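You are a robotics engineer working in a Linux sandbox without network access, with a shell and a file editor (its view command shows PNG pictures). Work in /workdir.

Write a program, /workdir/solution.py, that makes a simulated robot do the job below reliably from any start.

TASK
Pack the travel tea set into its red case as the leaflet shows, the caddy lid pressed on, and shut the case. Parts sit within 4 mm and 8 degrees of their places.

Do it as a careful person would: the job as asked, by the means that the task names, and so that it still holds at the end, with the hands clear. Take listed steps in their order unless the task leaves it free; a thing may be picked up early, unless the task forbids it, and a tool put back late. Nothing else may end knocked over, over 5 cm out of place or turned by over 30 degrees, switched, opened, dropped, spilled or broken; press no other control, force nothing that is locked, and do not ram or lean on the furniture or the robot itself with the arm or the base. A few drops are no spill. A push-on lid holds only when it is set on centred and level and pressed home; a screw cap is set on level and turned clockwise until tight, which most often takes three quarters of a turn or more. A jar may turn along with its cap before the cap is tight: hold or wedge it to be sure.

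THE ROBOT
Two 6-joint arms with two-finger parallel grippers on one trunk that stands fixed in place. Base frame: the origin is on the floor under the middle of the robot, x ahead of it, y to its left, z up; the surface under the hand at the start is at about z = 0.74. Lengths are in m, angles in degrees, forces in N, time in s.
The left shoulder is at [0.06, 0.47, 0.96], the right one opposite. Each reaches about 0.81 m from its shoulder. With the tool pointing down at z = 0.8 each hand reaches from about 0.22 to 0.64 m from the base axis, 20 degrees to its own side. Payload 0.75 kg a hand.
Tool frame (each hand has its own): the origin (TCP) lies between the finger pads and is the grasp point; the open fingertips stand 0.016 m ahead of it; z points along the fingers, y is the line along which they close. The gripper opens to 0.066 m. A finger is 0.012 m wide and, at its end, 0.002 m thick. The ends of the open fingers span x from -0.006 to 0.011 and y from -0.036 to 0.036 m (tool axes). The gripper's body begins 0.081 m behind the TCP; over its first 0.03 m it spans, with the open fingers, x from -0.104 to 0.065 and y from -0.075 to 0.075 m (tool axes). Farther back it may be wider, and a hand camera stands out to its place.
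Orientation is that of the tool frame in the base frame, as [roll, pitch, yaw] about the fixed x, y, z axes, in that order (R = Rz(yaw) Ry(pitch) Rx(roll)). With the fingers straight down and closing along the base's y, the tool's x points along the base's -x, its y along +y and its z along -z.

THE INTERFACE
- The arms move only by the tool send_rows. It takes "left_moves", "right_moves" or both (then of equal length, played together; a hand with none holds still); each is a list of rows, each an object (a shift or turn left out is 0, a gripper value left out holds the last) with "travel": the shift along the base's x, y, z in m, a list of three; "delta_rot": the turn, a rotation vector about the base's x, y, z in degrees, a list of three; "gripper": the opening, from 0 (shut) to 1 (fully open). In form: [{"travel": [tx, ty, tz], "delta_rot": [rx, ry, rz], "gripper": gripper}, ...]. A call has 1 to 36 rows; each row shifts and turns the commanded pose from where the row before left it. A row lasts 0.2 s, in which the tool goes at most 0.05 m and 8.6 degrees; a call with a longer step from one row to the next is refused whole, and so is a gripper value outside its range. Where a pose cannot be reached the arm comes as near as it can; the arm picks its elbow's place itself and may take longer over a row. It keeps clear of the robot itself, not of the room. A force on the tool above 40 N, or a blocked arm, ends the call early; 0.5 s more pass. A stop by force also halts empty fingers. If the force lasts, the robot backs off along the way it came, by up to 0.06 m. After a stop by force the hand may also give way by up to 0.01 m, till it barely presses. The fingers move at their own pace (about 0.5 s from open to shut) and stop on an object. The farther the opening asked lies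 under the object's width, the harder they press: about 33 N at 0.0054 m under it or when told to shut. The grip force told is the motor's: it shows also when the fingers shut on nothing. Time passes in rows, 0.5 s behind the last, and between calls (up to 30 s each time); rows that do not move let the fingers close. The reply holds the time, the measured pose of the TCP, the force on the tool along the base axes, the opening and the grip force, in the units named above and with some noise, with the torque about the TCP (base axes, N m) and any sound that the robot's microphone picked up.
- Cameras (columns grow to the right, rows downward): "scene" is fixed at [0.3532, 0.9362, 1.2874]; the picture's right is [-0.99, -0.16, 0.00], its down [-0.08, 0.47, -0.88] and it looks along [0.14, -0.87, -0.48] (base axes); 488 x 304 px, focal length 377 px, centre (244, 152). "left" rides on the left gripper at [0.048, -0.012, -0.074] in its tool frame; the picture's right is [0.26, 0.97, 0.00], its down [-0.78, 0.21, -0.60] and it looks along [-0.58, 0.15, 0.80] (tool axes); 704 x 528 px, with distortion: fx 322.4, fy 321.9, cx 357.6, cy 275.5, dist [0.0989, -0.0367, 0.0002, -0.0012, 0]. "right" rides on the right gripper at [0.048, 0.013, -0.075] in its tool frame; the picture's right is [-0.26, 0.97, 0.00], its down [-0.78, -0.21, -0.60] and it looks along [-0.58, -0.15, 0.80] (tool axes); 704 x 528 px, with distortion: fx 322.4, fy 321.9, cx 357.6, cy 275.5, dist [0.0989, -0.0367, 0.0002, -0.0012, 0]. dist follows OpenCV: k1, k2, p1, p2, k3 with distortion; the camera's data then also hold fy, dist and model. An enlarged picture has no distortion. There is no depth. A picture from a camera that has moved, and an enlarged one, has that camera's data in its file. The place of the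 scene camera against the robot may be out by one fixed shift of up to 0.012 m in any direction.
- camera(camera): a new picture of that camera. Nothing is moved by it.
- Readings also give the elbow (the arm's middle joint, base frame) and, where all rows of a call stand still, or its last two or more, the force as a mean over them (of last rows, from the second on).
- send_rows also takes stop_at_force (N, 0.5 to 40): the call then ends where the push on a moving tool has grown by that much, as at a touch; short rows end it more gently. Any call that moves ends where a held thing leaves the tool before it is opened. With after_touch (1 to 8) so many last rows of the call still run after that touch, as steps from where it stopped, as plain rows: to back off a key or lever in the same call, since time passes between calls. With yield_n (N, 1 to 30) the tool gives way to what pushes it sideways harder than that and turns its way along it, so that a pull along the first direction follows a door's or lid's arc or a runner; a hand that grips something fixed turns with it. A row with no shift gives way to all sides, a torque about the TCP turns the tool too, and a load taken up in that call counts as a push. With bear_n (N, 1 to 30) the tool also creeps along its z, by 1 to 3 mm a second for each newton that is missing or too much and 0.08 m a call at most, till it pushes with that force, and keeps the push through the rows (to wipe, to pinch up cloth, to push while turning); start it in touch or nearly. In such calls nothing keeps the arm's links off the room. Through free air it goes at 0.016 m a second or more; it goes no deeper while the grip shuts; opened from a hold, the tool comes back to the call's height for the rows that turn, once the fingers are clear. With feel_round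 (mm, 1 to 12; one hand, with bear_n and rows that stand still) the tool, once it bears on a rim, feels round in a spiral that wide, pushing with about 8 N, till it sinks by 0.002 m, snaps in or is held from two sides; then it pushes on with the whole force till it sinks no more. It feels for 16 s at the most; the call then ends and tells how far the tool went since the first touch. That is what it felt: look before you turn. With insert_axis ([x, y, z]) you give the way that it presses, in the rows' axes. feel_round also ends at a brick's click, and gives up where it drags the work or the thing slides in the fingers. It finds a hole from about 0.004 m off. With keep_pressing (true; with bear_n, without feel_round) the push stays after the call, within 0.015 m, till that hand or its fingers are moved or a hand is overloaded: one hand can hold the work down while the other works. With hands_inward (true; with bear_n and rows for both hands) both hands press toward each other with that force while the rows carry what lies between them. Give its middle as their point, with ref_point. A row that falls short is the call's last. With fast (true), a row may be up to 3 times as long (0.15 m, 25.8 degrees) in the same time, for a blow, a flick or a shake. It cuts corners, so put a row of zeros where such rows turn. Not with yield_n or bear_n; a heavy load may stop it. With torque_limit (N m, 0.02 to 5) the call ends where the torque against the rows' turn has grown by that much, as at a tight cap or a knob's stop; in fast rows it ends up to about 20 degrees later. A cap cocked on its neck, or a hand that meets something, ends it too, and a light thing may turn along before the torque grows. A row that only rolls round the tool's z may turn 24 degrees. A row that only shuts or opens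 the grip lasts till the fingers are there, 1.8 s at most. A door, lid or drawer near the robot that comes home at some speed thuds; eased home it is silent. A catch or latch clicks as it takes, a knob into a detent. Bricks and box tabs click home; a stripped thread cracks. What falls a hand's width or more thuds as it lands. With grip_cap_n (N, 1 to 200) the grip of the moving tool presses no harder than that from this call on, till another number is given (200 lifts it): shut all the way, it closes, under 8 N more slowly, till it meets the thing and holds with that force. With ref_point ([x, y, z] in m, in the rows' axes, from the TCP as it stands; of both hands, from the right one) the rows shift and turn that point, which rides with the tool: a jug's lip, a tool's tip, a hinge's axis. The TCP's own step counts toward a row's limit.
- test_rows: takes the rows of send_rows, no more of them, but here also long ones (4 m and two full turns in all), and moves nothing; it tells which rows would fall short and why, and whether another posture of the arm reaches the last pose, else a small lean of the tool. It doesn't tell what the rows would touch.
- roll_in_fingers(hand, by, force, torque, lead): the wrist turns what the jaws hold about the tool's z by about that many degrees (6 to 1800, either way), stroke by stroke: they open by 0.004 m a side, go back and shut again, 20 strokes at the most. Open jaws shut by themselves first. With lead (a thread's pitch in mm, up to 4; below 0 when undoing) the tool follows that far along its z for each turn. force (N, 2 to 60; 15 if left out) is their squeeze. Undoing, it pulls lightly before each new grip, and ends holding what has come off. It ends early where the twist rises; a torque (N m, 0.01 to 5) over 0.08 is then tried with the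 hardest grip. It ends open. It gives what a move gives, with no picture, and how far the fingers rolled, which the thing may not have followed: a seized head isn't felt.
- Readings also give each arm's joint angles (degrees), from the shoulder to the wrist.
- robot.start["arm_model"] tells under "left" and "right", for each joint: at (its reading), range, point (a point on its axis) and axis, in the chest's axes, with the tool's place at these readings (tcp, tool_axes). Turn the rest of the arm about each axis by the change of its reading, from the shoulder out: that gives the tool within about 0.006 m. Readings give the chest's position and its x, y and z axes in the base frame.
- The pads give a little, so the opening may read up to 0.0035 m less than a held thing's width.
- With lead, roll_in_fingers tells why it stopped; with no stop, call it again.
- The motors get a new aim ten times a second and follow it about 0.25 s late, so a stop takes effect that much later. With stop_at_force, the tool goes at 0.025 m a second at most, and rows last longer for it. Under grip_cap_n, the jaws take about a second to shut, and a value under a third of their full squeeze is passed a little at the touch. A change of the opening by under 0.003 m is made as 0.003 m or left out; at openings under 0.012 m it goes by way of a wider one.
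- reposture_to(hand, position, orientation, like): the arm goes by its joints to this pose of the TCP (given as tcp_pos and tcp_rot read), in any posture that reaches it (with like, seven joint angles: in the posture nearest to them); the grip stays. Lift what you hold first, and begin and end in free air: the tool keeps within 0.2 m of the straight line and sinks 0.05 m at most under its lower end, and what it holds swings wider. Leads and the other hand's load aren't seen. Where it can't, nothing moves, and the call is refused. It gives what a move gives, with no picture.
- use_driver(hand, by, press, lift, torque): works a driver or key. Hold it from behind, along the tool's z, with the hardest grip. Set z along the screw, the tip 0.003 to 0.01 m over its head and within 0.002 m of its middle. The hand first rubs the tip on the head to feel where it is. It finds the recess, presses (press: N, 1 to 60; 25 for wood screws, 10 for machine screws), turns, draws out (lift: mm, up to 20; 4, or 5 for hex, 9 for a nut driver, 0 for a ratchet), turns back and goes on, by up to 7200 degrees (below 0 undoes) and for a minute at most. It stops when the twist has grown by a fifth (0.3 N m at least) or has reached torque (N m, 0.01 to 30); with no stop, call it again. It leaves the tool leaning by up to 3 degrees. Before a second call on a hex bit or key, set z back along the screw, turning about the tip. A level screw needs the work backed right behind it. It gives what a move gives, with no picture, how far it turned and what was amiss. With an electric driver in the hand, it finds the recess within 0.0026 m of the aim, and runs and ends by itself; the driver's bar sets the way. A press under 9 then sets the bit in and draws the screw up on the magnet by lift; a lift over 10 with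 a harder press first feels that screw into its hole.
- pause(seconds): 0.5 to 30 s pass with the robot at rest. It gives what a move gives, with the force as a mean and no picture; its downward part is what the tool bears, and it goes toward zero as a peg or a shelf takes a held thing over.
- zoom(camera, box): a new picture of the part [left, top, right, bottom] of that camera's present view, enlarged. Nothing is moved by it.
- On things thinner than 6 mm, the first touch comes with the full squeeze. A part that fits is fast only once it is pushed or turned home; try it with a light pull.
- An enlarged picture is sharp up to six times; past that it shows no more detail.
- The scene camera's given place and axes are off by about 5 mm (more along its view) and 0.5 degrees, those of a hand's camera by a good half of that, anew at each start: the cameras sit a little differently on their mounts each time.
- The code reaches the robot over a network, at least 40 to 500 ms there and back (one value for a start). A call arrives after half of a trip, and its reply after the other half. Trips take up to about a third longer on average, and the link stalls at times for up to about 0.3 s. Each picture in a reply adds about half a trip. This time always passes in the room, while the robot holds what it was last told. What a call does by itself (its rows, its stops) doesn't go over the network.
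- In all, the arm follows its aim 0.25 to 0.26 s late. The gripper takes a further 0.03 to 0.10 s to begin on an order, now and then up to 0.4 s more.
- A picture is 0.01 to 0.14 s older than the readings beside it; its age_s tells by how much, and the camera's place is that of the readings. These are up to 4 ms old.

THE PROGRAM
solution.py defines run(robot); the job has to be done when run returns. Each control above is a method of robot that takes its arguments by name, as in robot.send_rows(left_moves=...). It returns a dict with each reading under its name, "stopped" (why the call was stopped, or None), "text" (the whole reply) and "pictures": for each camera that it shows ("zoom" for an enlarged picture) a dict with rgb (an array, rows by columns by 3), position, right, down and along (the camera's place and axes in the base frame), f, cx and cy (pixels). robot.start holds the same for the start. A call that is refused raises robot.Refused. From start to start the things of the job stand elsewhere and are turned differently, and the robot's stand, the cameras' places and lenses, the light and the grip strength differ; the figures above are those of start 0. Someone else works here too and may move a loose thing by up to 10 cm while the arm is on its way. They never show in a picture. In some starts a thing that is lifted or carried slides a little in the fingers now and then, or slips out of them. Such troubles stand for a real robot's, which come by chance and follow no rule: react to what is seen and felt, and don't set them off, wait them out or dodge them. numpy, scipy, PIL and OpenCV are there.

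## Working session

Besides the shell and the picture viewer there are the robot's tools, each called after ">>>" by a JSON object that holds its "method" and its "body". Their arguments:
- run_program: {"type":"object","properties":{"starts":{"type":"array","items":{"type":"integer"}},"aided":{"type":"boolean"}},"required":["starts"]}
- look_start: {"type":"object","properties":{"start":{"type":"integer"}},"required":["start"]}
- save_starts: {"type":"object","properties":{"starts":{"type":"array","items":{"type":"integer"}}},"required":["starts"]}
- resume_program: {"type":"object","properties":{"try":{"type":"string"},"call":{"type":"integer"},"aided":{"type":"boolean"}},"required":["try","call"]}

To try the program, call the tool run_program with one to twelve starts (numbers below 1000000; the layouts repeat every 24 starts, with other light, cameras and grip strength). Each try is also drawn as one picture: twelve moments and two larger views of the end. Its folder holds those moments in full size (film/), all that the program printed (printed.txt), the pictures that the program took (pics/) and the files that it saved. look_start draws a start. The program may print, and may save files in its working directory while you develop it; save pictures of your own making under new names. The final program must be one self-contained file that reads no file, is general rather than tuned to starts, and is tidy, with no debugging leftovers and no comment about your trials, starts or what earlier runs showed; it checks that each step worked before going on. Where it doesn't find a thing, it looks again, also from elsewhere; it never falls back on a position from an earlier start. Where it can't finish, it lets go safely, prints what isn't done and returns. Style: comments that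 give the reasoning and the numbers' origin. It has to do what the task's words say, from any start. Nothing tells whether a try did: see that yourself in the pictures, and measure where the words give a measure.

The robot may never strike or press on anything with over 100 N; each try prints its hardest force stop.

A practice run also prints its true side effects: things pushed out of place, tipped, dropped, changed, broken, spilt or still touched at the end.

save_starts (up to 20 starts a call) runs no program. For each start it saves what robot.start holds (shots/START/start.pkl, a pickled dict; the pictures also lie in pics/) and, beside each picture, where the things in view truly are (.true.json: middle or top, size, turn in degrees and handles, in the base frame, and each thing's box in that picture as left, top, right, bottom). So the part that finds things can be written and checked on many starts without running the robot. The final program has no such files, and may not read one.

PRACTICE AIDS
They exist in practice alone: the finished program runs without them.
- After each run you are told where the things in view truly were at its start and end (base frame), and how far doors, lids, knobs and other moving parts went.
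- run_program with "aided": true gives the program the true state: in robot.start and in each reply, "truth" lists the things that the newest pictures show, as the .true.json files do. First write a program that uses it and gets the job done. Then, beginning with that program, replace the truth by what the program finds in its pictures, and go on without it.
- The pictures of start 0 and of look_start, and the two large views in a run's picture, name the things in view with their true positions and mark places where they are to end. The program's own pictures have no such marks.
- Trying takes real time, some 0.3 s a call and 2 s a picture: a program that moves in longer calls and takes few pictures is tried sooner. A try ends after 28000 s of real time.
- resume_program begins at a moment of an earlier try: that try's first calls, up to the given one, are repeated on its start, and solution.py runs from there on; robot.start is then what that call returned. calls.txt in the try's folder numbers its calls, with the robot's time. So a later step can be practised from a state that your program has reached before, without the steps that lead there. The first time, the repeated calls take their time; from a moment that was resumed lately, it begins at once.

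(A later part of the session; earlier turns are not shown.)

View /workdir/dev/m.png

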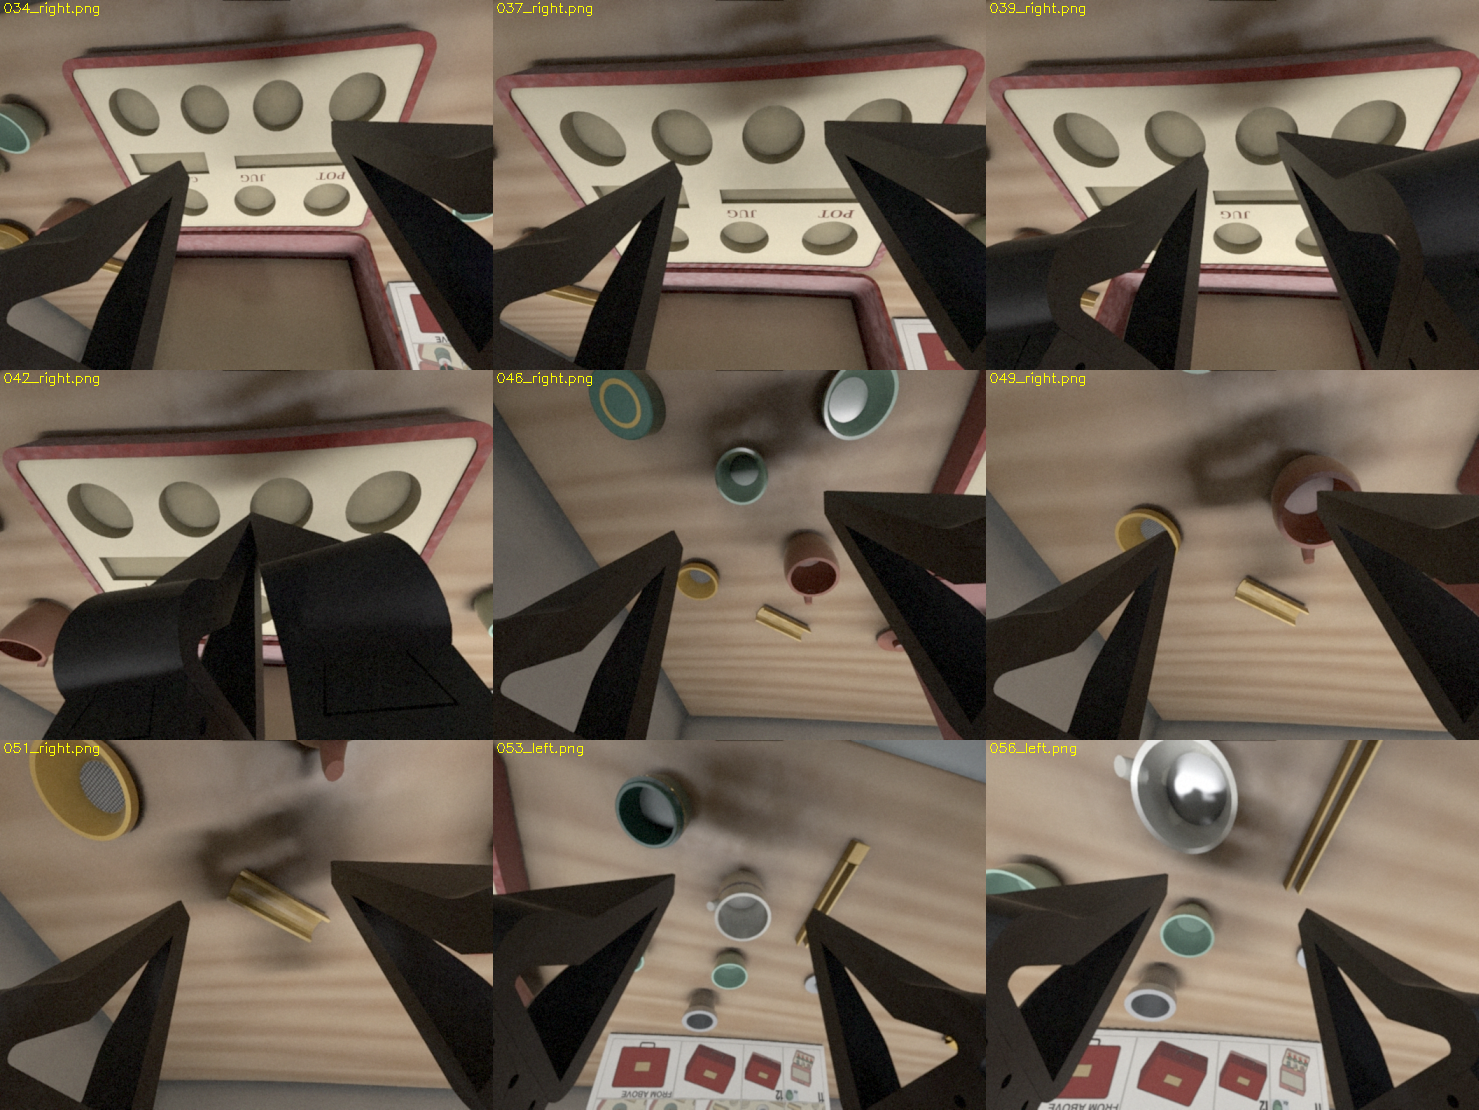

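```bash
cd /workdir; cat > dev/cam.py <<'E'
import numpy as np,cv2,json
from scipy.spatial.transform import Rotation as Ro
class Cam:
    def __init__(s,p):
        s.pos=np.array(p['position'],float)
        R=np.array([p['right'],p['down'],p['along']],float).T
        u,_,v=np.linalg.svd(R); s.R=u@v
        s.f=np.array([p['f'],p.get('fy',p['f'])]);s.c=np.array([p['cx'],p['cy']])
        s.dist=np.array(p.get('dist',np.zeros(5)),float); s.rgb=p.get('rgb')
    def pix(s,Q):
        xy=Q[...,:2]/np.maximum(Q[...,2:],1e-3);x,y=xy[...,0],xy[...,1]
        k1,k2,p1,p2,k3=s.dist;r2=np.minimum(x*x+y*y,2.2)
        g=1+r2*(k1+r2*(k2+r2*k3))
        return np.stack([x*g+2*p1*x*y+p2*(r2+2*x*x),y*g+p1*(r2+2*y*y)+2*p2*x*y],-1)*s.f+s.c
    def project(s,P): return s.pix((np.asarray(P)-s.pos)@s.R)
    def ray(s,uv):
        K=np.array([[s.f[0],0,s.c[0]],[0,s.f[1],s.c[1]],[0,0,1]])
        n=cv2.undistortPointsIter(np.asarray(uv,float).reshape(-1,1,2),K,s.dist,None,None,(3,30,1e-6)).reshape(-1,2)
        return np.c_[n,np.ones(len(n))]@s.R.T
    def onz(s,uv,z):
        r=s.ray(uv);return s.pos+r*((z-s.pos[2])/r[:,2:])
def load(f):
    p=json.load(open(f.replace('.png','.json')));p['rgb']=cv2.imread(f)[...,::-1].copy();return Cam(p)
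def Rz(a):return Ro.from_euler('z',a,degrees=True).as_matrix()
E
cat > dev/t1.py <<'E'
from cam import *
out=[]
for f,c,yaw in(('../runs/004_start8/pics/013_zoom.png',(0.448,-0.129),-74),('../runs/005_start0/pics/004_right.png',(0.438,-0.104),-96)):
    C=load(f)
    u,v=np.meshgrid(np.arange(-.18,.18,.0005),np.arange(.14,-.14,-.0005))
    P=np.stack([u,v,0*u],-1)@Rz(yaw).T+[*c,.772]
    m=C.project(P).astype(np.float32)
    im=cv2.remap(C.rgb[...,::-1],m[...,0],m[...,1],cv2.INTER_CUBIC)
    cv2.rectangle(im,(360-316,280-226),(360+316,280+226),(0,255,0))
    out.append(im)
cv2.imwrite('m.png',np.hstack(out))
E
cd dev; python3 t1.py
```

```text
(no output)
```

View /workdir/dev/m.png

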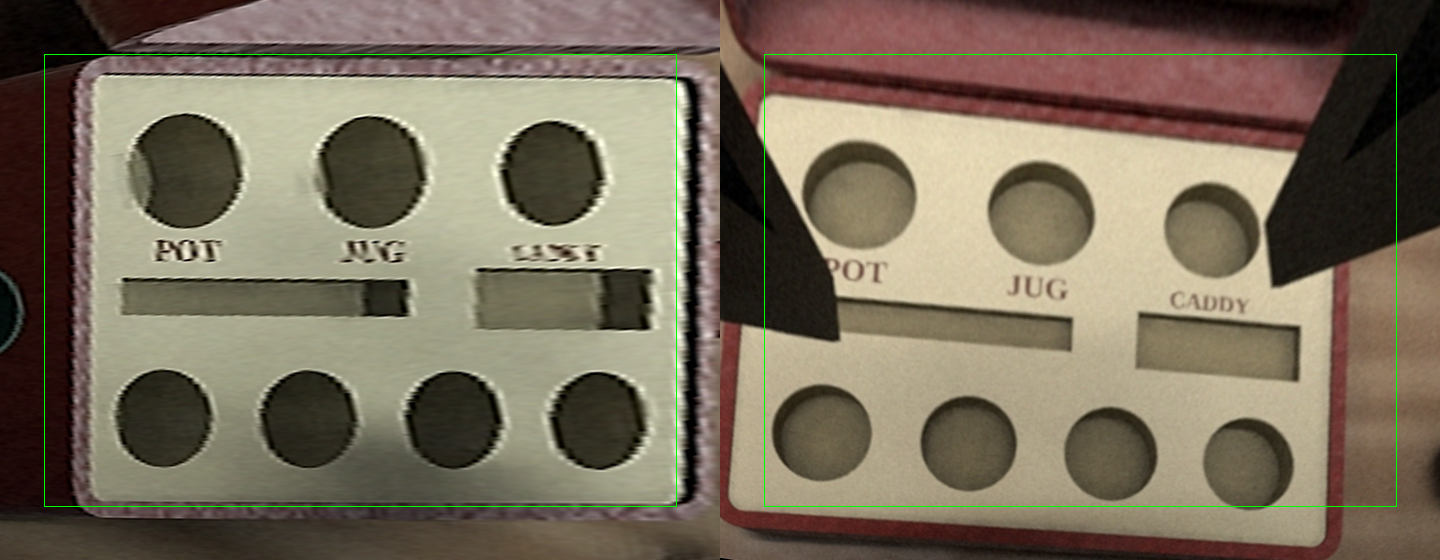

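```bash
cd /workdir; cat > dev/kin0.py <<'E'
import numpy as np, cv2, pickle, time
from scipy.spatial.transform import Rotation as Ro
UPPER,FORE,HAND=0.3058,0.3,0.1997
R0=np.array([[0,0,1.],[0,1,0],[-1,0,0]])
def rot(ax,a): return Ro.from_euler(ax,a).as_matrix()
def shoulder(h): return np.array([0.06,0.47 if h=='left' else -0.47,0.96])
def fk(h,q):
    A=rot('ZY',[q[0],q[1]]);B=rot('ZY',[q[0],q[1]+q[2]]);R=B@rot('XYX',q[3:])@R0
    return shoulder(h)+UPPER*A[:,0]+FORE*B[:,0]+HAND*R[:,2],R
def ik(h,p,R):
    w=p-HAND*R[:,2]-shoulder(h);d=min(np.linalg.norm(w),UPPER+FORE-1e-4)
    q1=np.arctan2(w[1],w[0]);el=np.arctan2(w[2],np.hypot(w[0],w[1]))
    q2=-el-np.arccos((UPPER**2+d*d-FORE**2)/(2*UPPER*d));q3=np.arccos((d*d-UPPER**2-FORE**2)/(2*UPPER*FORE))
    return np.r_[q1,q2,q3,Ro.from_matrix(rot('ZY',[q1,q2+q3]).T@R@R0.T).as_euler('XYX')]
def pose(o,h): return np.array(o[h+'_tcp_pos']),Ro.from_euler('xyz',o[h+'_tcp_rot'],degrees=True).as_matrix()
DOWN=np.diag([-1.,1,-1])
def tool(yaw,tilt=0,side=0): return rot('ZYX',np.radians([yaw,-tilt,side]))@DOWN
class Rig:
    def __init__(s,robot):
        s.r=robot;s.o=robot.start;s.cmd={h:pose(s.o,h) for h in('left','right')};s.log=[]
    def go(s,h,p,R,still=0,v=.04,g=None,**k):
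        p0,Ra=s.cmd[h];t=np.array(p)-p0;r=Ro.from_matrix(R@Ra.T).as_rotvec(degrees=True)
        n=int(max(np.linalg.norm(t)/v,np.linalg.norm(r)/8))+1
        rows=[dict(travel=list(t/n),delta_rot=list(r/n),**({} if g is None else dict(gripper=g))) for i in range(n)]+[dict(travel=[0,0,0])]*still
        s.o=s.r.send_rows(**{h+'_moves':rows},**k);s.cmd[h]=(np.array(p),R)
        if s.o['stopped']:print('STOP',s.o['stopped'])
        s.log.append(dict(kind='move',h=h,cmd=s.cmd[h],o=s.o));return s.o
    def pic(s,h,box=None,tag=None):
        o=s.r.camera(camera=h) if box is None else s.r.zoom(camera=h,box=[int(b) for b in box])
        p=list(o['pictures'].values())[0]
        s.log.append(dict(kind='pic',h=h,pic=p,o=s.o,truth=o.get('truth'),tag=tag));return p
    def save(s): pickle.dump(s.log,open('log.pkl','wb'))
E
cat dev/kin0.py > solution.py; cat >> solution.py <<'E'
def run(robot):
    g=Rig(robot);rng=np.random.default_rng(1)
    print(robot.test_rows(left_moves=[dict(travel=[0,0,0.001])])['text'])
    print(robot.test_rows(left_moves=[dict(travel=[0.5,0,0.001])])['text'])
    case=[t for t in robot.start['truth'] if t['name']=='tea case'][0];c=np.array(case['centre'])
    for h,sg in(('left',1),('right',-1)):
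        p=g.cmd[h][0];g.go(h,[p[0],p[1],1.08],DOWN);g.go(h,[.33,sg*.45,1.08],DOWN)
    for h,sg in(('left',1),('right',-1)):
        n=0
        while n<22:
            yaw=rng.uniform(-50,50)-sg*25;tilt=rng.uniform(-15,35);side=rng.uniform(-12,12)
            R=tool(yaw,tilt,side);d=rng.uniform(.1,.24)
            p=c+[rng.uniform(-.1,-.03),rng.uniform(-.1,.1),0.016]-d*R[:,2]
            if np.linalg.norm(p-HAND*R[:,2]-shoulder(h))>.58 or p[0]>c[0]-.03:continue
            if n==0:g.go(h,[p[0],p[1],1.08],R)
            n+=1
            g.go(h,p,R,still=1);g.pic(h)
            for k in range(3):
                q=ik(h,*g.cmd[h])+rng.normal(size=6)*np.radians([.6,.6,.8,1.5,1.5,1.5])
                g.go(h,*fk(h,q))
        p=g.cmd[h][0];g.go(h,[p[0],p[1],1.08],g.cmd[h][1]);g.go(h,[.33,sg*.45,1.08],DOWN)
    g.save()
E
```

```text
(no output)
```

>>> {"method": "run_program", "body": {"starts": [3,4], "aided": true}}

```text
start 3: the program ran to its end; ended at 302 s after 232 calls; force stops 0; side effects: none; picture: runs/006_start3/film.png
truly, at the start (base frame, m): tea case middle [0.418, -0.01, 0.756], turned -83.0 degrees; clay teapot middle [0.318, -0.262, 0.769], turned 133.0 degrees; infuser basket middle [0.519, 0.233, 0.762], turned 35.0 degrees; teapot lid middle [0.43, -0.478, 0.752], turned -77.0 degrees; porcelain jug middle [0.287, 0.306, 0.774], turned -58.0 degrees; brass strainer middle [0.413, -0.287, 0.752], turned 9.0 degrees; small tea caddy middle [0.338, 0.21, 0.77], turned 151.0 degrees; caddy stopper middle [0.503, 0.495, 0.75], turned 53.0 degrees; small tea cup middle [0.381, 0.295, 0.758], turned -63.0 degrees; small tea cup middle [0.383, 0.444, 0.758], turned 40.0 degrees; small tea cup middle [0.547, -0.24, 0.758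], turned 8.0 degrees; small tea cup middle [0.298, -0.41, 0.758], turned 46.0 degrees; bamboo tongs middle [0.585, 0.484, 0.748], turned 91.0 degrees; bamboo scoop middle [0.7, -0.268, 0.748], turned 127.0 degrees; caddy lid middle [0.486, -0.399, 0.756], turned -22.0 degrees; tea case lid middle [0.61, 0.012, 0.874], turned to 102.0 degrees (shut 0.0, open 102.0)
truly, at the end (base frame, m): tea case middle [0.418, -0.01, 0.756], turned -83.0 degrees; clay teapot middle [0.318, -0.262, 0.769], turned 133.0 degrees; infuser basket middle [0.519, 0.233, 0.762], turned 35.0 degrees; teapot lid middle [0.43, -0.478, 0.752], turned -77.0 degrees; porcelain jug middle [0.287, 0.306, 0.774], turned -58.0 degrees; brass strainer middle [0.413, -0.287, 0.752], turned 9.0 degrees; small tea caddy middle [0.338, 0.21, 0.77], turned 151.0 degrees; caddy stopper middle [0.503, 0.495, 0.75], turned 53.0 degrees; small tea cup middle [0.381, 0.295, 0.758], turned -63.0 degrees; small tea cup middle [0.383, 0.444, 0.758], turned 40.0 degrees; small tea cup middle [0.547, -0.24, 0.758], turned 8.0 degrees; small tea cup middle [0.298, -0.41, 0.758], turned 46.0 degrees; bamboo tongs middle [0.585, 0.484, 0.748], turned 91.0 degrees; bamboo scoop middle [0.7, -0.268, 0.748], turned 127.0 degrees; caddy lid middle [0.486, -0.399, 0.756], turned -22.0 degrees
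truly, parts that move: tea case lid turns from 0 (shut) to 102 (open) degrees: 102 at the start, 102 to 102 on the way, 102 at the end
every row is in reach
left hand would fall short: row 1 (row 1: the arm is stretched; short by 0.34 m and 0.0 degrees; no clear posture reaches the last pose from here)

start 4: the program ran to its end; ended at 321 s after 232 calls; force stops 0; side effects: none; picture: runs/006_start4/film.png
truly, at the start (base frame, m): tea case middle [0.41, -0.06, 0.756], turned -90.0 degrees; clay teapot middle [0.435, -0.472, 0.769], turned -164.0 degrees; infuser basket middle [0.527, 0.176, 0.762], turned 121.0 degrees; teapot lid middle [0.581, -0.265, 0.752], turned 152.0 degrees; porcelain jug middle [0.263, 0.16, 0.774], turned 84.0 degrees; brass strainer middle [0.341, -0.269, 0.752], turned 79.0 degrees; small tea caddy middle [0.346, 0.151, 0.77], turned 91.0 degrees; caddy stopper middle [0.44, 0.141, 0.75], turned 148.0 degrees; small tea cup middle [0.315, 0.362, 0.758], turned -157.0 degrees; small tea cup middle [0.36, 0.246, 0.758], turned 20.0 degrees; small tea cup middle [0.423, -0.309, 0.758], turned -15.0 degrees; small tea cup middle [0.325, -0.462, 0.758], turned 95.0 degrees; bamboo tongs middle [0.448, 0.31, 0.748], turned -102.0 degrees; bamboo scoop middle [0.552, -0.426, 0.748], turned 40.0 degrees; caddy lid middle [0.292, -0.383, 0.756], turned -122.0 degrees; tea case lid middle [0.603, -0.06, 0.874], turned to 102.0 degrees (shut 0.0, open 102.0)
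truly, at the end (base frame, m): tea case middle [0.41, -0.06, 0.756], turned -90.0 degrees; clay teapot middle [0.435, -0.472, 0.769], turned -164.0 degrees; infuser basket middle [0.527, 0.176, 0.762], turned 121.0 degrees; porcelain jug middle [0.263, 0.16, 0.774], turned 84.0 degrees; brass strainer middle [0.341, -0.269, 0.752], turned 79.0 degrees; small tea caddy middle [0.346, 0.151, 0.77], turned 91.0 degrees; caddy stopper middle [0.44, 0.141, 0.75], turned 148.0 degrees; small tea cup middle [0.315, 0.362, 0.758], turned -157.0 degrees; small tea cup middle [0.36, 0.246, 0.758], turned 20.0 degrees; small tea cup middle [0.423, -0.309, 0.758], turned -15.0 degrees; small tea cup middle [0.325, -0.462, 0.758], turned 95.0 degrees; bamboo tongs middle [0.448, 0.31, 0.748], turned -102.0 degrees; bamboo scoop middle [0.552, -0.426, 0.748], turned 40.0 degrees; caddy lid middle [0.292, -0.383, 0.756], turned -122.0 degrees
truly, parts that move: tea case lid turns from 0 (shut) to 102 (open) degrees: 102 at the start, 102 to 102 on the way, 102 at the end
every row is in reach
left hand would fall short: row 1 (row 1: joint 5 at its end (1 is at the shoulder); short by 0.353 m and 0.0 degrees; no clear posture reaches the last pose from here)
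```

```bash
cd /workdir; ls runs; df -h . | tail -1
```

```text
002_start1
004_start8
005_start0
006_start3
006_start4
/dev/vda        252G  1.6G   80G   2% /
```

```bash
cd /workdir/dev; cat > plot.py <<'E'
import numpy as np,cv2
def panel(xs,ys,title,w=240,h=200,cols=None):
    im=np.full((h,w,3),255,np.uint8);xs=np.array(xs,float);ys=np.array(ys,float)
    x0,x1,y0,y1=xs.min(),xs.max()+1e-9,ys.min(),ys.max()+1e-9
    X=lambda x:int(10+(x-x0)/(x1-x0)*(w-20));Y=lambda y:int(h-18-(y-y0)/(y1-y0)*(h-36))
    if y0<0<y1:cv2.line(im,(0,Y(0)),(w,Y(0)),(200,200,200))
    if x0<0<x1:cv2.line(im,(X(0),0),(X(0),h),(200,200,200))
    C=[(200,0,0),(0,0,220),(0,150,0),(200,0,200),(0,150,200),(0,0,0)]
    for i,(x,y) in enumerate(zip(xs,ys)):cv2.circle(im,(X(x),Y(y)),2,C[0 if cols is None else int(cols[i])%6],-1)
    cv2.putText(im,f'{title} y[{y0:.2f},{y1:.2f}]',(2,11),0,.38,(0,0,0));cv2.putText(im,f'x[{x0:.2f},{x1:.2f}]',(2,h-4),0,.38,(0,0,0))
    cv2.rectangle(im,(0,0),(w-1,h-1),(0,0,0));return im
def grid(rows,out='/workdir/dev/m.png'):cv2.imwrite(out,np.vstack([np.hstack(r) for r in rows]))
E
cat > t2.py <<'E'
from kin0 import *
from plot import *
rows=[]
for run in('006_start3','006_start4'):
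  L=pickle.load(open(f'../runs/{run}/log.pkl','rb'))
  for h in('left','right'):
    M=[l for l in L if l['kind']=='move' and l['h']==h]
    qc=np.degrees([ik(h,*l['cmd']) for l in M]);qm=np.degrees([ik(h,*pose(l['o'],h)) for l in M])
    print(np.round(qm[5],2),M[5]['o'][h+'_joint angles'])
    dq=np.diff(qm,axis=0);e=(qc-qm)[1:]
    rows.append([panel(np.arcsinh(dq[:,j]*3),e[:,j],f'{h} j{j}',cols=np.abs(np.diff(qc,axis=0)).max(1)>6) for j in range(6)])
grid(rows)
E
python3 t2.py
```

```text
[-75.   -74.61  98.81  30.01  41.09 -65.37] [75.0, 4.1, 0.0, 110.0, -29.9, 41.1, 65.2]
[ 62.34 -52.78  57.72   0.45  76.34  32.55] [62.3, 26.0, 0.0, 68.9, 0.5, 76.4, 32.4]
[-77.99 -66.76  88.45  29.58  44.67 -66.55] [78.0, 12.0, 0.0, 99.7, -29.5, 44.7, 66.5]
[ 61.52 -45.37  46.66  -1.68  88.41  -3.53] [61.5, 33.4, 0.0, 57.9, -1.7, 88.5, -3.6]
```

View /workdir/dev/m.png

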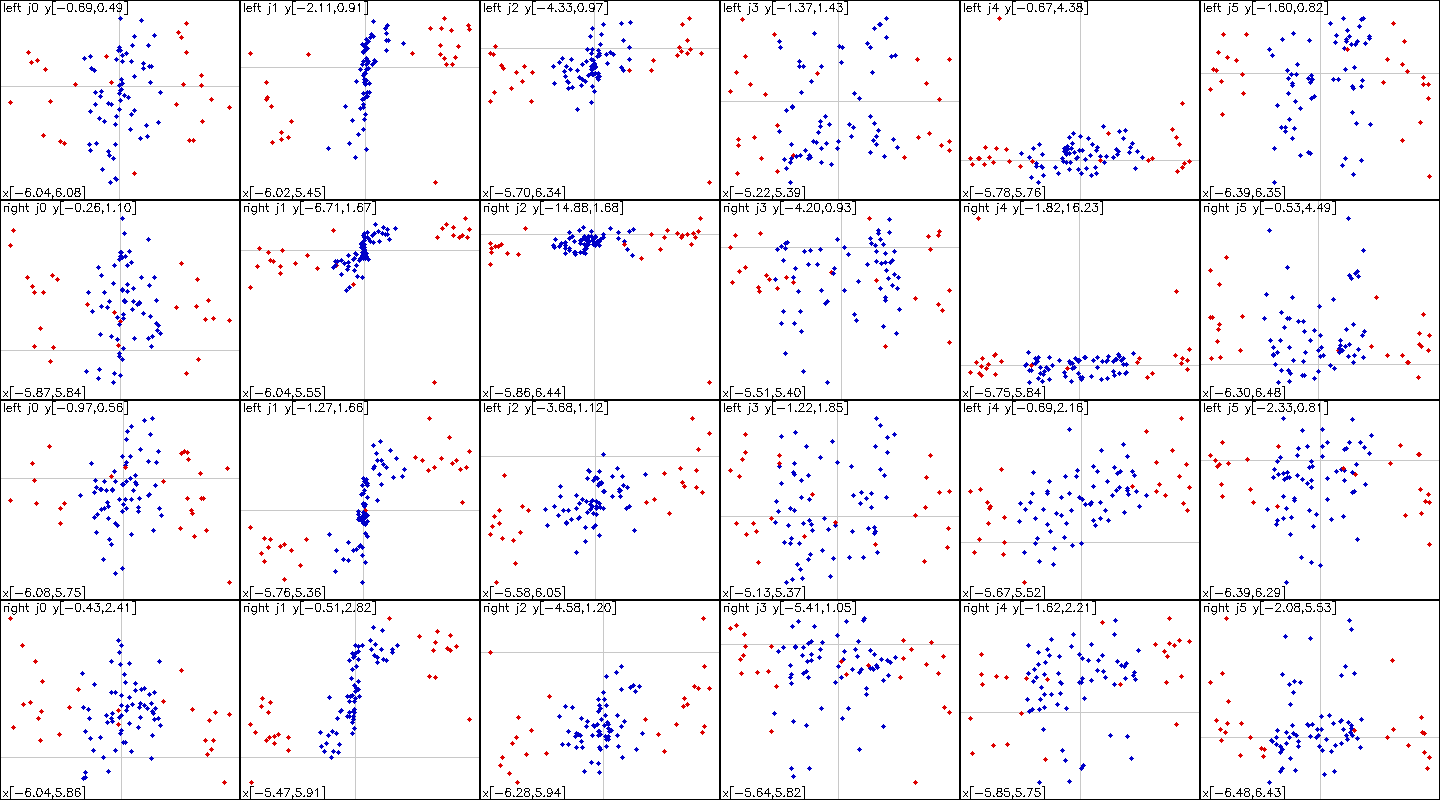

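```bash
cd /workdir/dev; cat > t2.py <<'E'
from kin0 import *
from plot import *
from scipy.optimize import least_squares
np.set_printoptions(precision=2,suppress=True,linewidth=150)
rows=[]
for run in('006_start3','006_start4'):
  L=pickle.load(open(f'../runs/{run}/log.pkl','rb'))
  st=pickle.load(open(f'../shots/{run[-1]}/start.pkl','rb'))
  for h in('left','right'):
    M=[l for l in L if l['kind']=='move' and l['h']==h][:-2]
    qm=np.degrees([ik(h,*pose(l['o'],h)) for l in M]);dq=np.diff(qm,axis=0)
    def err(x):
        return (np.degrees([ik(h,l['cmd'][0]+x[:3]/1000,l['cmd'][1]@Ro.from_rotvec(x[3:6],degrees=True).as_matrix()) for l in M])-qm)[1:]
    def res(x): return (err(x)-x[6:12]-x[12:18]*np.tanh(dq*4)).ravel()
    x=least_squares(res,np.zeros(18),loss='soft_l1',f_scale=.2).x
    print(h,x[:3],x[3:6],'bias',x[6:12],'fric',x[12:],'rms',res(x).reshape(-1,6).std(0), Ro.from_matrix(pose(st,h)[1].T@DOWN).as_rotvec(degrees=True))
    e=err(x)
    rows.append([panel(np.arcsinh(dq[:,j]*3),e[:,j],f'{h} j{j}',cols=np.abs(dq).max(1)>6) for j in range(6)])
grid(rows)
E
python3 t2.py
```

```text
left [ 1.25 -0.91  9.06] [ 0.62 -1.01 -3.22] bias [-0.03 -0.98 -0.8  -0.02  0.28 -3.2 ] fric [0.09 0.77 0.41 0.14 0.19 0.18] rms [0.13 0.4  0.33 0.2  0.21 0.23] [ 0.5 -0.8 -0.1]
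right [ 0.84 -1.11  9.85] [-0.98 -0.68 -9.27] bias [-0.08 -1.1  -0.61  0.05  0.2  -9.4 ] fric [0.11 0.73 0.39 0.22 0.17 0.18] rms [0.14 0.42 0.4  0.21 0.3  0.31] [-0.8 -0.5  0.3]
left [-0.48  1.33  7.8 ] [  0.94  -0.67 -10.4 ] bias [ -0.04  -1.31  -0.43   0.01   0.21 -10.46] fric [0.12 0.78 0.29 0.16 0.22 0.21] rms [0.17 0.33 0.33 0.21 0.26 0.25] [ 0.7 -0.6 -0.1]
right [-0.42 -7.1   7.79] [-1.07 -0.81 -6.74] bias [ 0.06 -0.89 -0.58 -0.1   0.01 -7.46] fric [0.09 0.7  0.36 0.16 0.18 0.19] rms [0.24 0.3  0.3  0.24 0.25 0.31] [-0.7 -0.4  0.2]
```

View /workdir/dev/m.png

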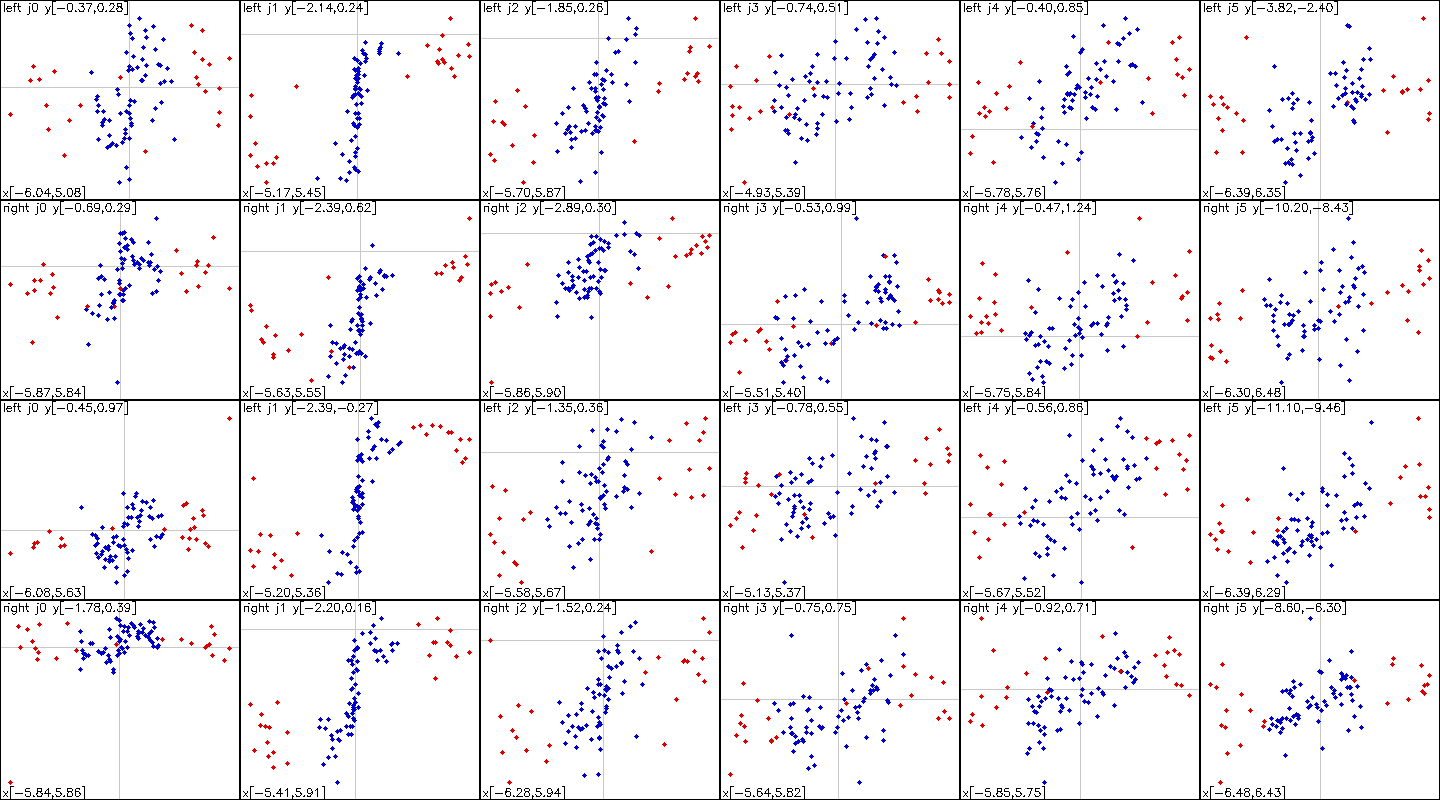

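```bash
cd /workdir/dev; cat > fit0.py <<'E'
from cam import *
from kin0 import *
import copy
from scipy.optimize import least_squares
np.set_printoptions(precision=2,suppress=True,linewidth=170)
G0=np.array([-108,-65,24,-36,-65,24,36,-65,24,108,-65,24,-97,58,28,-4,58,27,85,58,26, -57.5,-5,71.5,9.5, 91,-5,44,15, 0,0,150,105])/1000
def outline(G):
    P=[];N=[]
    a=np.arange(32)*np.pi/16;d=np.c_[np.cos(a),np.sin(a)]
    for i in range(7):P.append(G[3*i:3*i+2]+G[3*i+2]*d);N.append(d)
    for k,(sg,nx,ny,m) in enumerate(((1,16,3,.003),(1,10,4,.003),(-1,24,16,.012))):
        u,v,w,h=G[21+4*k:25+4*k]
        for s in(1,-1):
            t=np.linspace(-w+m,w-m,nx);P.append(np.c_[u+t,0*t+v+s*h]);N.append(np.tile([0,s*sg],(nx,1)))
            t=np.linspace(-h+m,h-m,ny);P.append(np.c_[0*t+u+s*w,v+t]);N.append(np.tile([s*sg,0],(ny,1)))
    P=np.vstack(P);N=np.vstack(N);return np.c_[P,0*P[:,0]],np.c_[N,0*N[:,0]]   # N points into the foam
def snap(C,img,P,N,reach):
    uv=C.project(P);t=C.project(P+1e-4*np.cross(N,[0,0,1]))-uv;t/=np.linalg.norm(t,axis=1)[:,None]+1e-12
    n=np.c_[-t[:,1],t[:,0]];n*=np.sign(((C.project(P+1e-4*N)-uv)*n).sum(1))[:,None]
    s=np.arange(-reach-1,reach+1.1,.5);m=(uv[:,None]+n[:,None]*s[None,:,None]-.5).astype(np.float32)
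    pr=cv2.remap(img,m[...,0],m[...,1],cv2.INTER_LINEAR,borderValue=np.nan,borderMode=cv2.BORDER_CONSTANT)
    g=pr[:,4:]-pr[:,:-4];ok=np.isfinite(g).all(1)&((P-C.pos)@C.R[:,2]>.03);g=np.nan_to_num(g)
    k=np.clip(g.argmax(1),1,g.shape[1]-2);i=np.arange(len(k));a,b,c=g[i,k-1],g[i,k],g[i,k+1]
    off=s[2:-2][k]+.25*np.clip((a-c)/(a-2*b+c-1e-9),-2,2)
    return uv+n*off[:,None],n,ok&(b>6)
def moved(C,x):
    D=copy.copy(C);D.pos=C.pos+x[:3];D.R=Ro.from_rotvec(x[3:6]).as_matrix()@C.R;return D
def prep(C):
    g=cv2.GaussianBlur(C.rgb[...,1].astype(np.float32),(0,0),1.0)
    dark=(cv2.GaussianBlur(C.rgb.max(2),(0,0),1.5)<42).astype(np.uint8)
    dark[:150]=0
    dark=cv2.dilate(cv2.morphologyEx(dark,cv2.MORPH_OPEN,np.ones((7,7))),np.ones((11,11)))
    g[dark>0]=np.nan;return g
def fit(C,G,sched=(25,25,15,10,6,4,3)):
    img=prep(C);P,N=outline(G)
    for r in sched:
        uv,n,ok=snap(C,img,P,N,r)
        if ok.sum()<30:return C,0,9,None
        f=lambda x:((moved(C,x).project(P[ok])-uv[ok])*n[ok]).sum(1)
        o=least_squares(f,np.zeros(6),loss='cauchy',f_scale=r/6,x_scale=[1,1,1,5,5,5]);C=moved(C,o.x)
    good=np.abs(o.fun)<1;idx=np.where(ok)[0][good]
    return C,good.sum(),o.fun[good].std(),(idx,uv[idx],n[idx])
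def coarse(C,G):
    u,v=np.meshgrid(np.arange(-.22,.221,.002),np.arange(-.18,.181,.002));best=(-1,)
    P,N=outline(G);img=prep(C)
    for yaw in range(-8,9,2):
        W=np.stack([u,v,0*u],-1)@Rz(yaw).T;m=C.project(W).astype(np.float32)
        r=cv2.remap(img,m[...,0],m[...,1],cv2.INTER_LINEAR,borderValue=np.nan);gy,gx=np.gradient(r)
        gx,gy=[cv2.GaussianBlur(np.nan_to_num(x),(0,0),1.5) for x in(gx,gy)];sc=0
        for p,n in zip(P,N):
            j,i=int(round((p[0]+.22)/.002)),int(round((p[1]+.18)/.002));sc=sc+n[0]*gx[i-20:i+21,j-20:j+21]+n[1]*gy[i-20:i+21,j-20:j+21]
        i,j=np.unravel_index(sc.argmax(),sc.shape)
        if sc.max()>best[0]:best=(sc.max(),yaw,np.array([j-20,i-20,0])*.002)
    D=copy.copy(C);D.pos=Rz(best[1]).T@C.pos-best[2];D.R=Rz(best[1]).T@C.R;return D
def tocase(C,c,yaw):
    D=copy.copy(C);D.pos=Rz(yaw).T@(C.pos-[c[0],c[1],.772]);D.R=Rz(yaw).T@C.R;return D
if __name__=='__main__':
    V=[]
    for run,c,yaw in(('006_start3',(.418,-.01),-83.4),('006_start4',(.41,-.06),-90)):
        for l in pickle.load(open(f'../runs/{run}/log.pkl','rb')):
            if l['kind']=='pic':
                C0=tocase(Cam(l['pic']),c,yaw);C,n,rms,obs=fit(coarse(C0,G0),G0,(12,10,8,6,4,3))
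                V.append(dict(run=run,h=l['h'],C=C,C0=C0,n=n,rms=rms,obs=obs,o=l['o'],c=c,yaw=yaw))
    print([(int(v['n']),round(float(v['rms']),2)) for v in V]);G=G0.copy()
    from scipy.sparse import lil_matrix
    for it in range(3):
        U=[v for v in V if v['n']>120][::2]
        def f(x):
            P,_=outline(G+x[:33]);out=[x[:33]*20]
            for k,v in enumerate(U):
                i,uv,n=v['obs'];out.append(((moved(v['C'],x[33+6*k:39+6*k]).project(P[i])-uv)*n).sum(1))
            g=G+x[:33];out.append(1e5*np.array([g[9]-g[0]-.216,g[29],g[30]]))
            return np.concatenate(out)
        o=least_squares(f,np.zeros(33+6*len(U)),max_nfev=4);G=G+o.x[:33]
        for v in V:v['C'],v['n'],v['rms'],v['obs']=fit(v['C'],G,(6,3,3))
        print(G*1000)
    print([(int(v['n']),round(float(v['rms']),2)) for v in V])
    pickle.dump((V,G),open('V.pkl','wb'))
E
time python3 fit0.py
```

```text
[(356, 0.29), (69, 0.51), (340, 0.32), (163, 0.38), (271, 0.35), (107, 0.5), (324, 0.34), (240, 0.34), (319, 0.34), (230, 0.4), (287, 0.39), (230, 0.34), (244, 0.36), (295, 0.34), (240, 0.35), (229, 0.39), (268, 0.33), (267, 0.31), (298, 0.3), (71, 0.53), (287, 0.38), (76, 0.52), (306, 0.38), (288, 0.34), (333, 0.34), (250, 0.42), (233, 0.39), (321, 0.36), (211, 0.37), (284, 0.38), (218, 0.37), (274, 0.41), (315, 0.36), (307, 0.37), (249, 0.38), (165, 0.49), (235, 0.41), (297, 0.37), (271, 0.36), (260, 0.39), (288, 0.36), (229, 0.31), (250, 0.38), (196, 0.4), (345, 0.3), (182, 0.32), (337, 0.33), (167, 0.37), (269, 0.36), (286, 0.3), (320, 0.32), (238, 0.37), (329, 0.32), (233, 0.39), (281, 0.36), (304, 0.32), (311, 0.31), (252, 0.3), (215, 0.39), (307, 0.34), (310, 0.32), (303, 0.31), (332, 0.33), (298, 0.35), (260, 0.35), (256, 0.36), (250, 0.37), (303, 0.34), (329, 0.31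), (256, 0.34), (285, 0.32), (301, 0.39), (143, 0.34), (283, 0.27), (247, 0.33), (236, 0.4), (270, 0.4), (290, 0.35), (337, 0.36), (260, 0.31), (279, 0.37), (264, 0.33), (243, 0.36), (297, 0.39), (231, 0.32), (245, 0.38), (199, 0.4), (340, 0.32)]
[-108.    -64.51   24.03  -36.02  -64.52   24.02   35.97  -64.55   24.01  108.    -64.59   24.01  -97.93   57.62   28.19   -5.86   57.6    27.43   84.09   57.55   25.73
  -58.01   -4.47   71.11    9.05   90.05   -4.52   43.6    15.05    0.     -0.    150.01  104.75]
[-107.99  -64.46   24.03  -36.    -64.47   24.02   35.99  -64.5    24.01  108.01  -64.54   24.01  -97.99   57.66   28.24   -5.98   57.64   27.53   84.06   57.6    25.72
  -58.     -4.4    71.1     9.05   90.03   -4.47   43.59   15.04    0.     -0.    150.02  104.82]
[-107.98  -64.46   24.04  -35.98  -64.46   24.02   36.    -64.48   24.01  108.02  -64.51   24.01  -98.     57.7    28.25   -5.97   57.67   27.53   84.07   57.65   25.73
  -58.     -4.39   71.11    9.05   90.04   -4.44   43.58   15.04   -0.     -0.    150.03  104.89]
[(367, 0.19), (63, 0.45), (362, 0.18), (177, 0.11), (311, 0.2), (103, 0.48), (349, 0.14), (266, 0.17), (335, 0.11), (268, 0.15), (321, 0.12), (265, 0.13), (277, 0.15), (320, 0.14), (278, 0.23), (273, 0.21), (306, 0.21), (295, 0.16), (334, 0.18), (74, 0.55), (311, 0.13), (66, 0.48), (335, 0.12), (298, 0.2), (354, 0.16), (303, 0.21), (268, 0.12), (347, 0.12), (233, 0.12), (312, 0.12), (254, 0.24), (324, 0.2), (318, 0.13), (332, 0.15), (275, 0.13), (191, 0.18), (262, 0.18), (300, 0.13), (290, 0.1), (288, 0.17), (337, 0.19), (282, 0.25), (273, 0.14), (226, 0.13), (354, 0.21), (190, 0.17), (348, 0.15), (183, 0.18), (308, 0.2), (296, 0.24), (334, 0.14), (282, 0.17), (345, 0.13), (275, 0.19), (304, 0.15), (315, 0.12), (309, 0.24), (244, 0.14), (238,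 0.14), (328, 0.18), (327, 0.19), (321, 0.16), (347, 0.11), (323, 0.15), (282, 0.12), (285, 0.17), (277, 0.15), (332, 0.19), (342, 0.2), (305, 0.22), (282, 0.15), (337, 0.12), (170, 0.16), (296, 0.15), (279, 0.12), (261, 0.17), (297, 0.15), (284, 0.15), (351, 0.26), (277, 0.23), (304, 0.17), (279, 0.15), (270, 0.25), (337, 0.17), (285, 0.22), (272, 0.15), (224, 0.13), (356, 0.14)]
real	0m26.491s
user	0m29.351s
sys	0m0.956s
```

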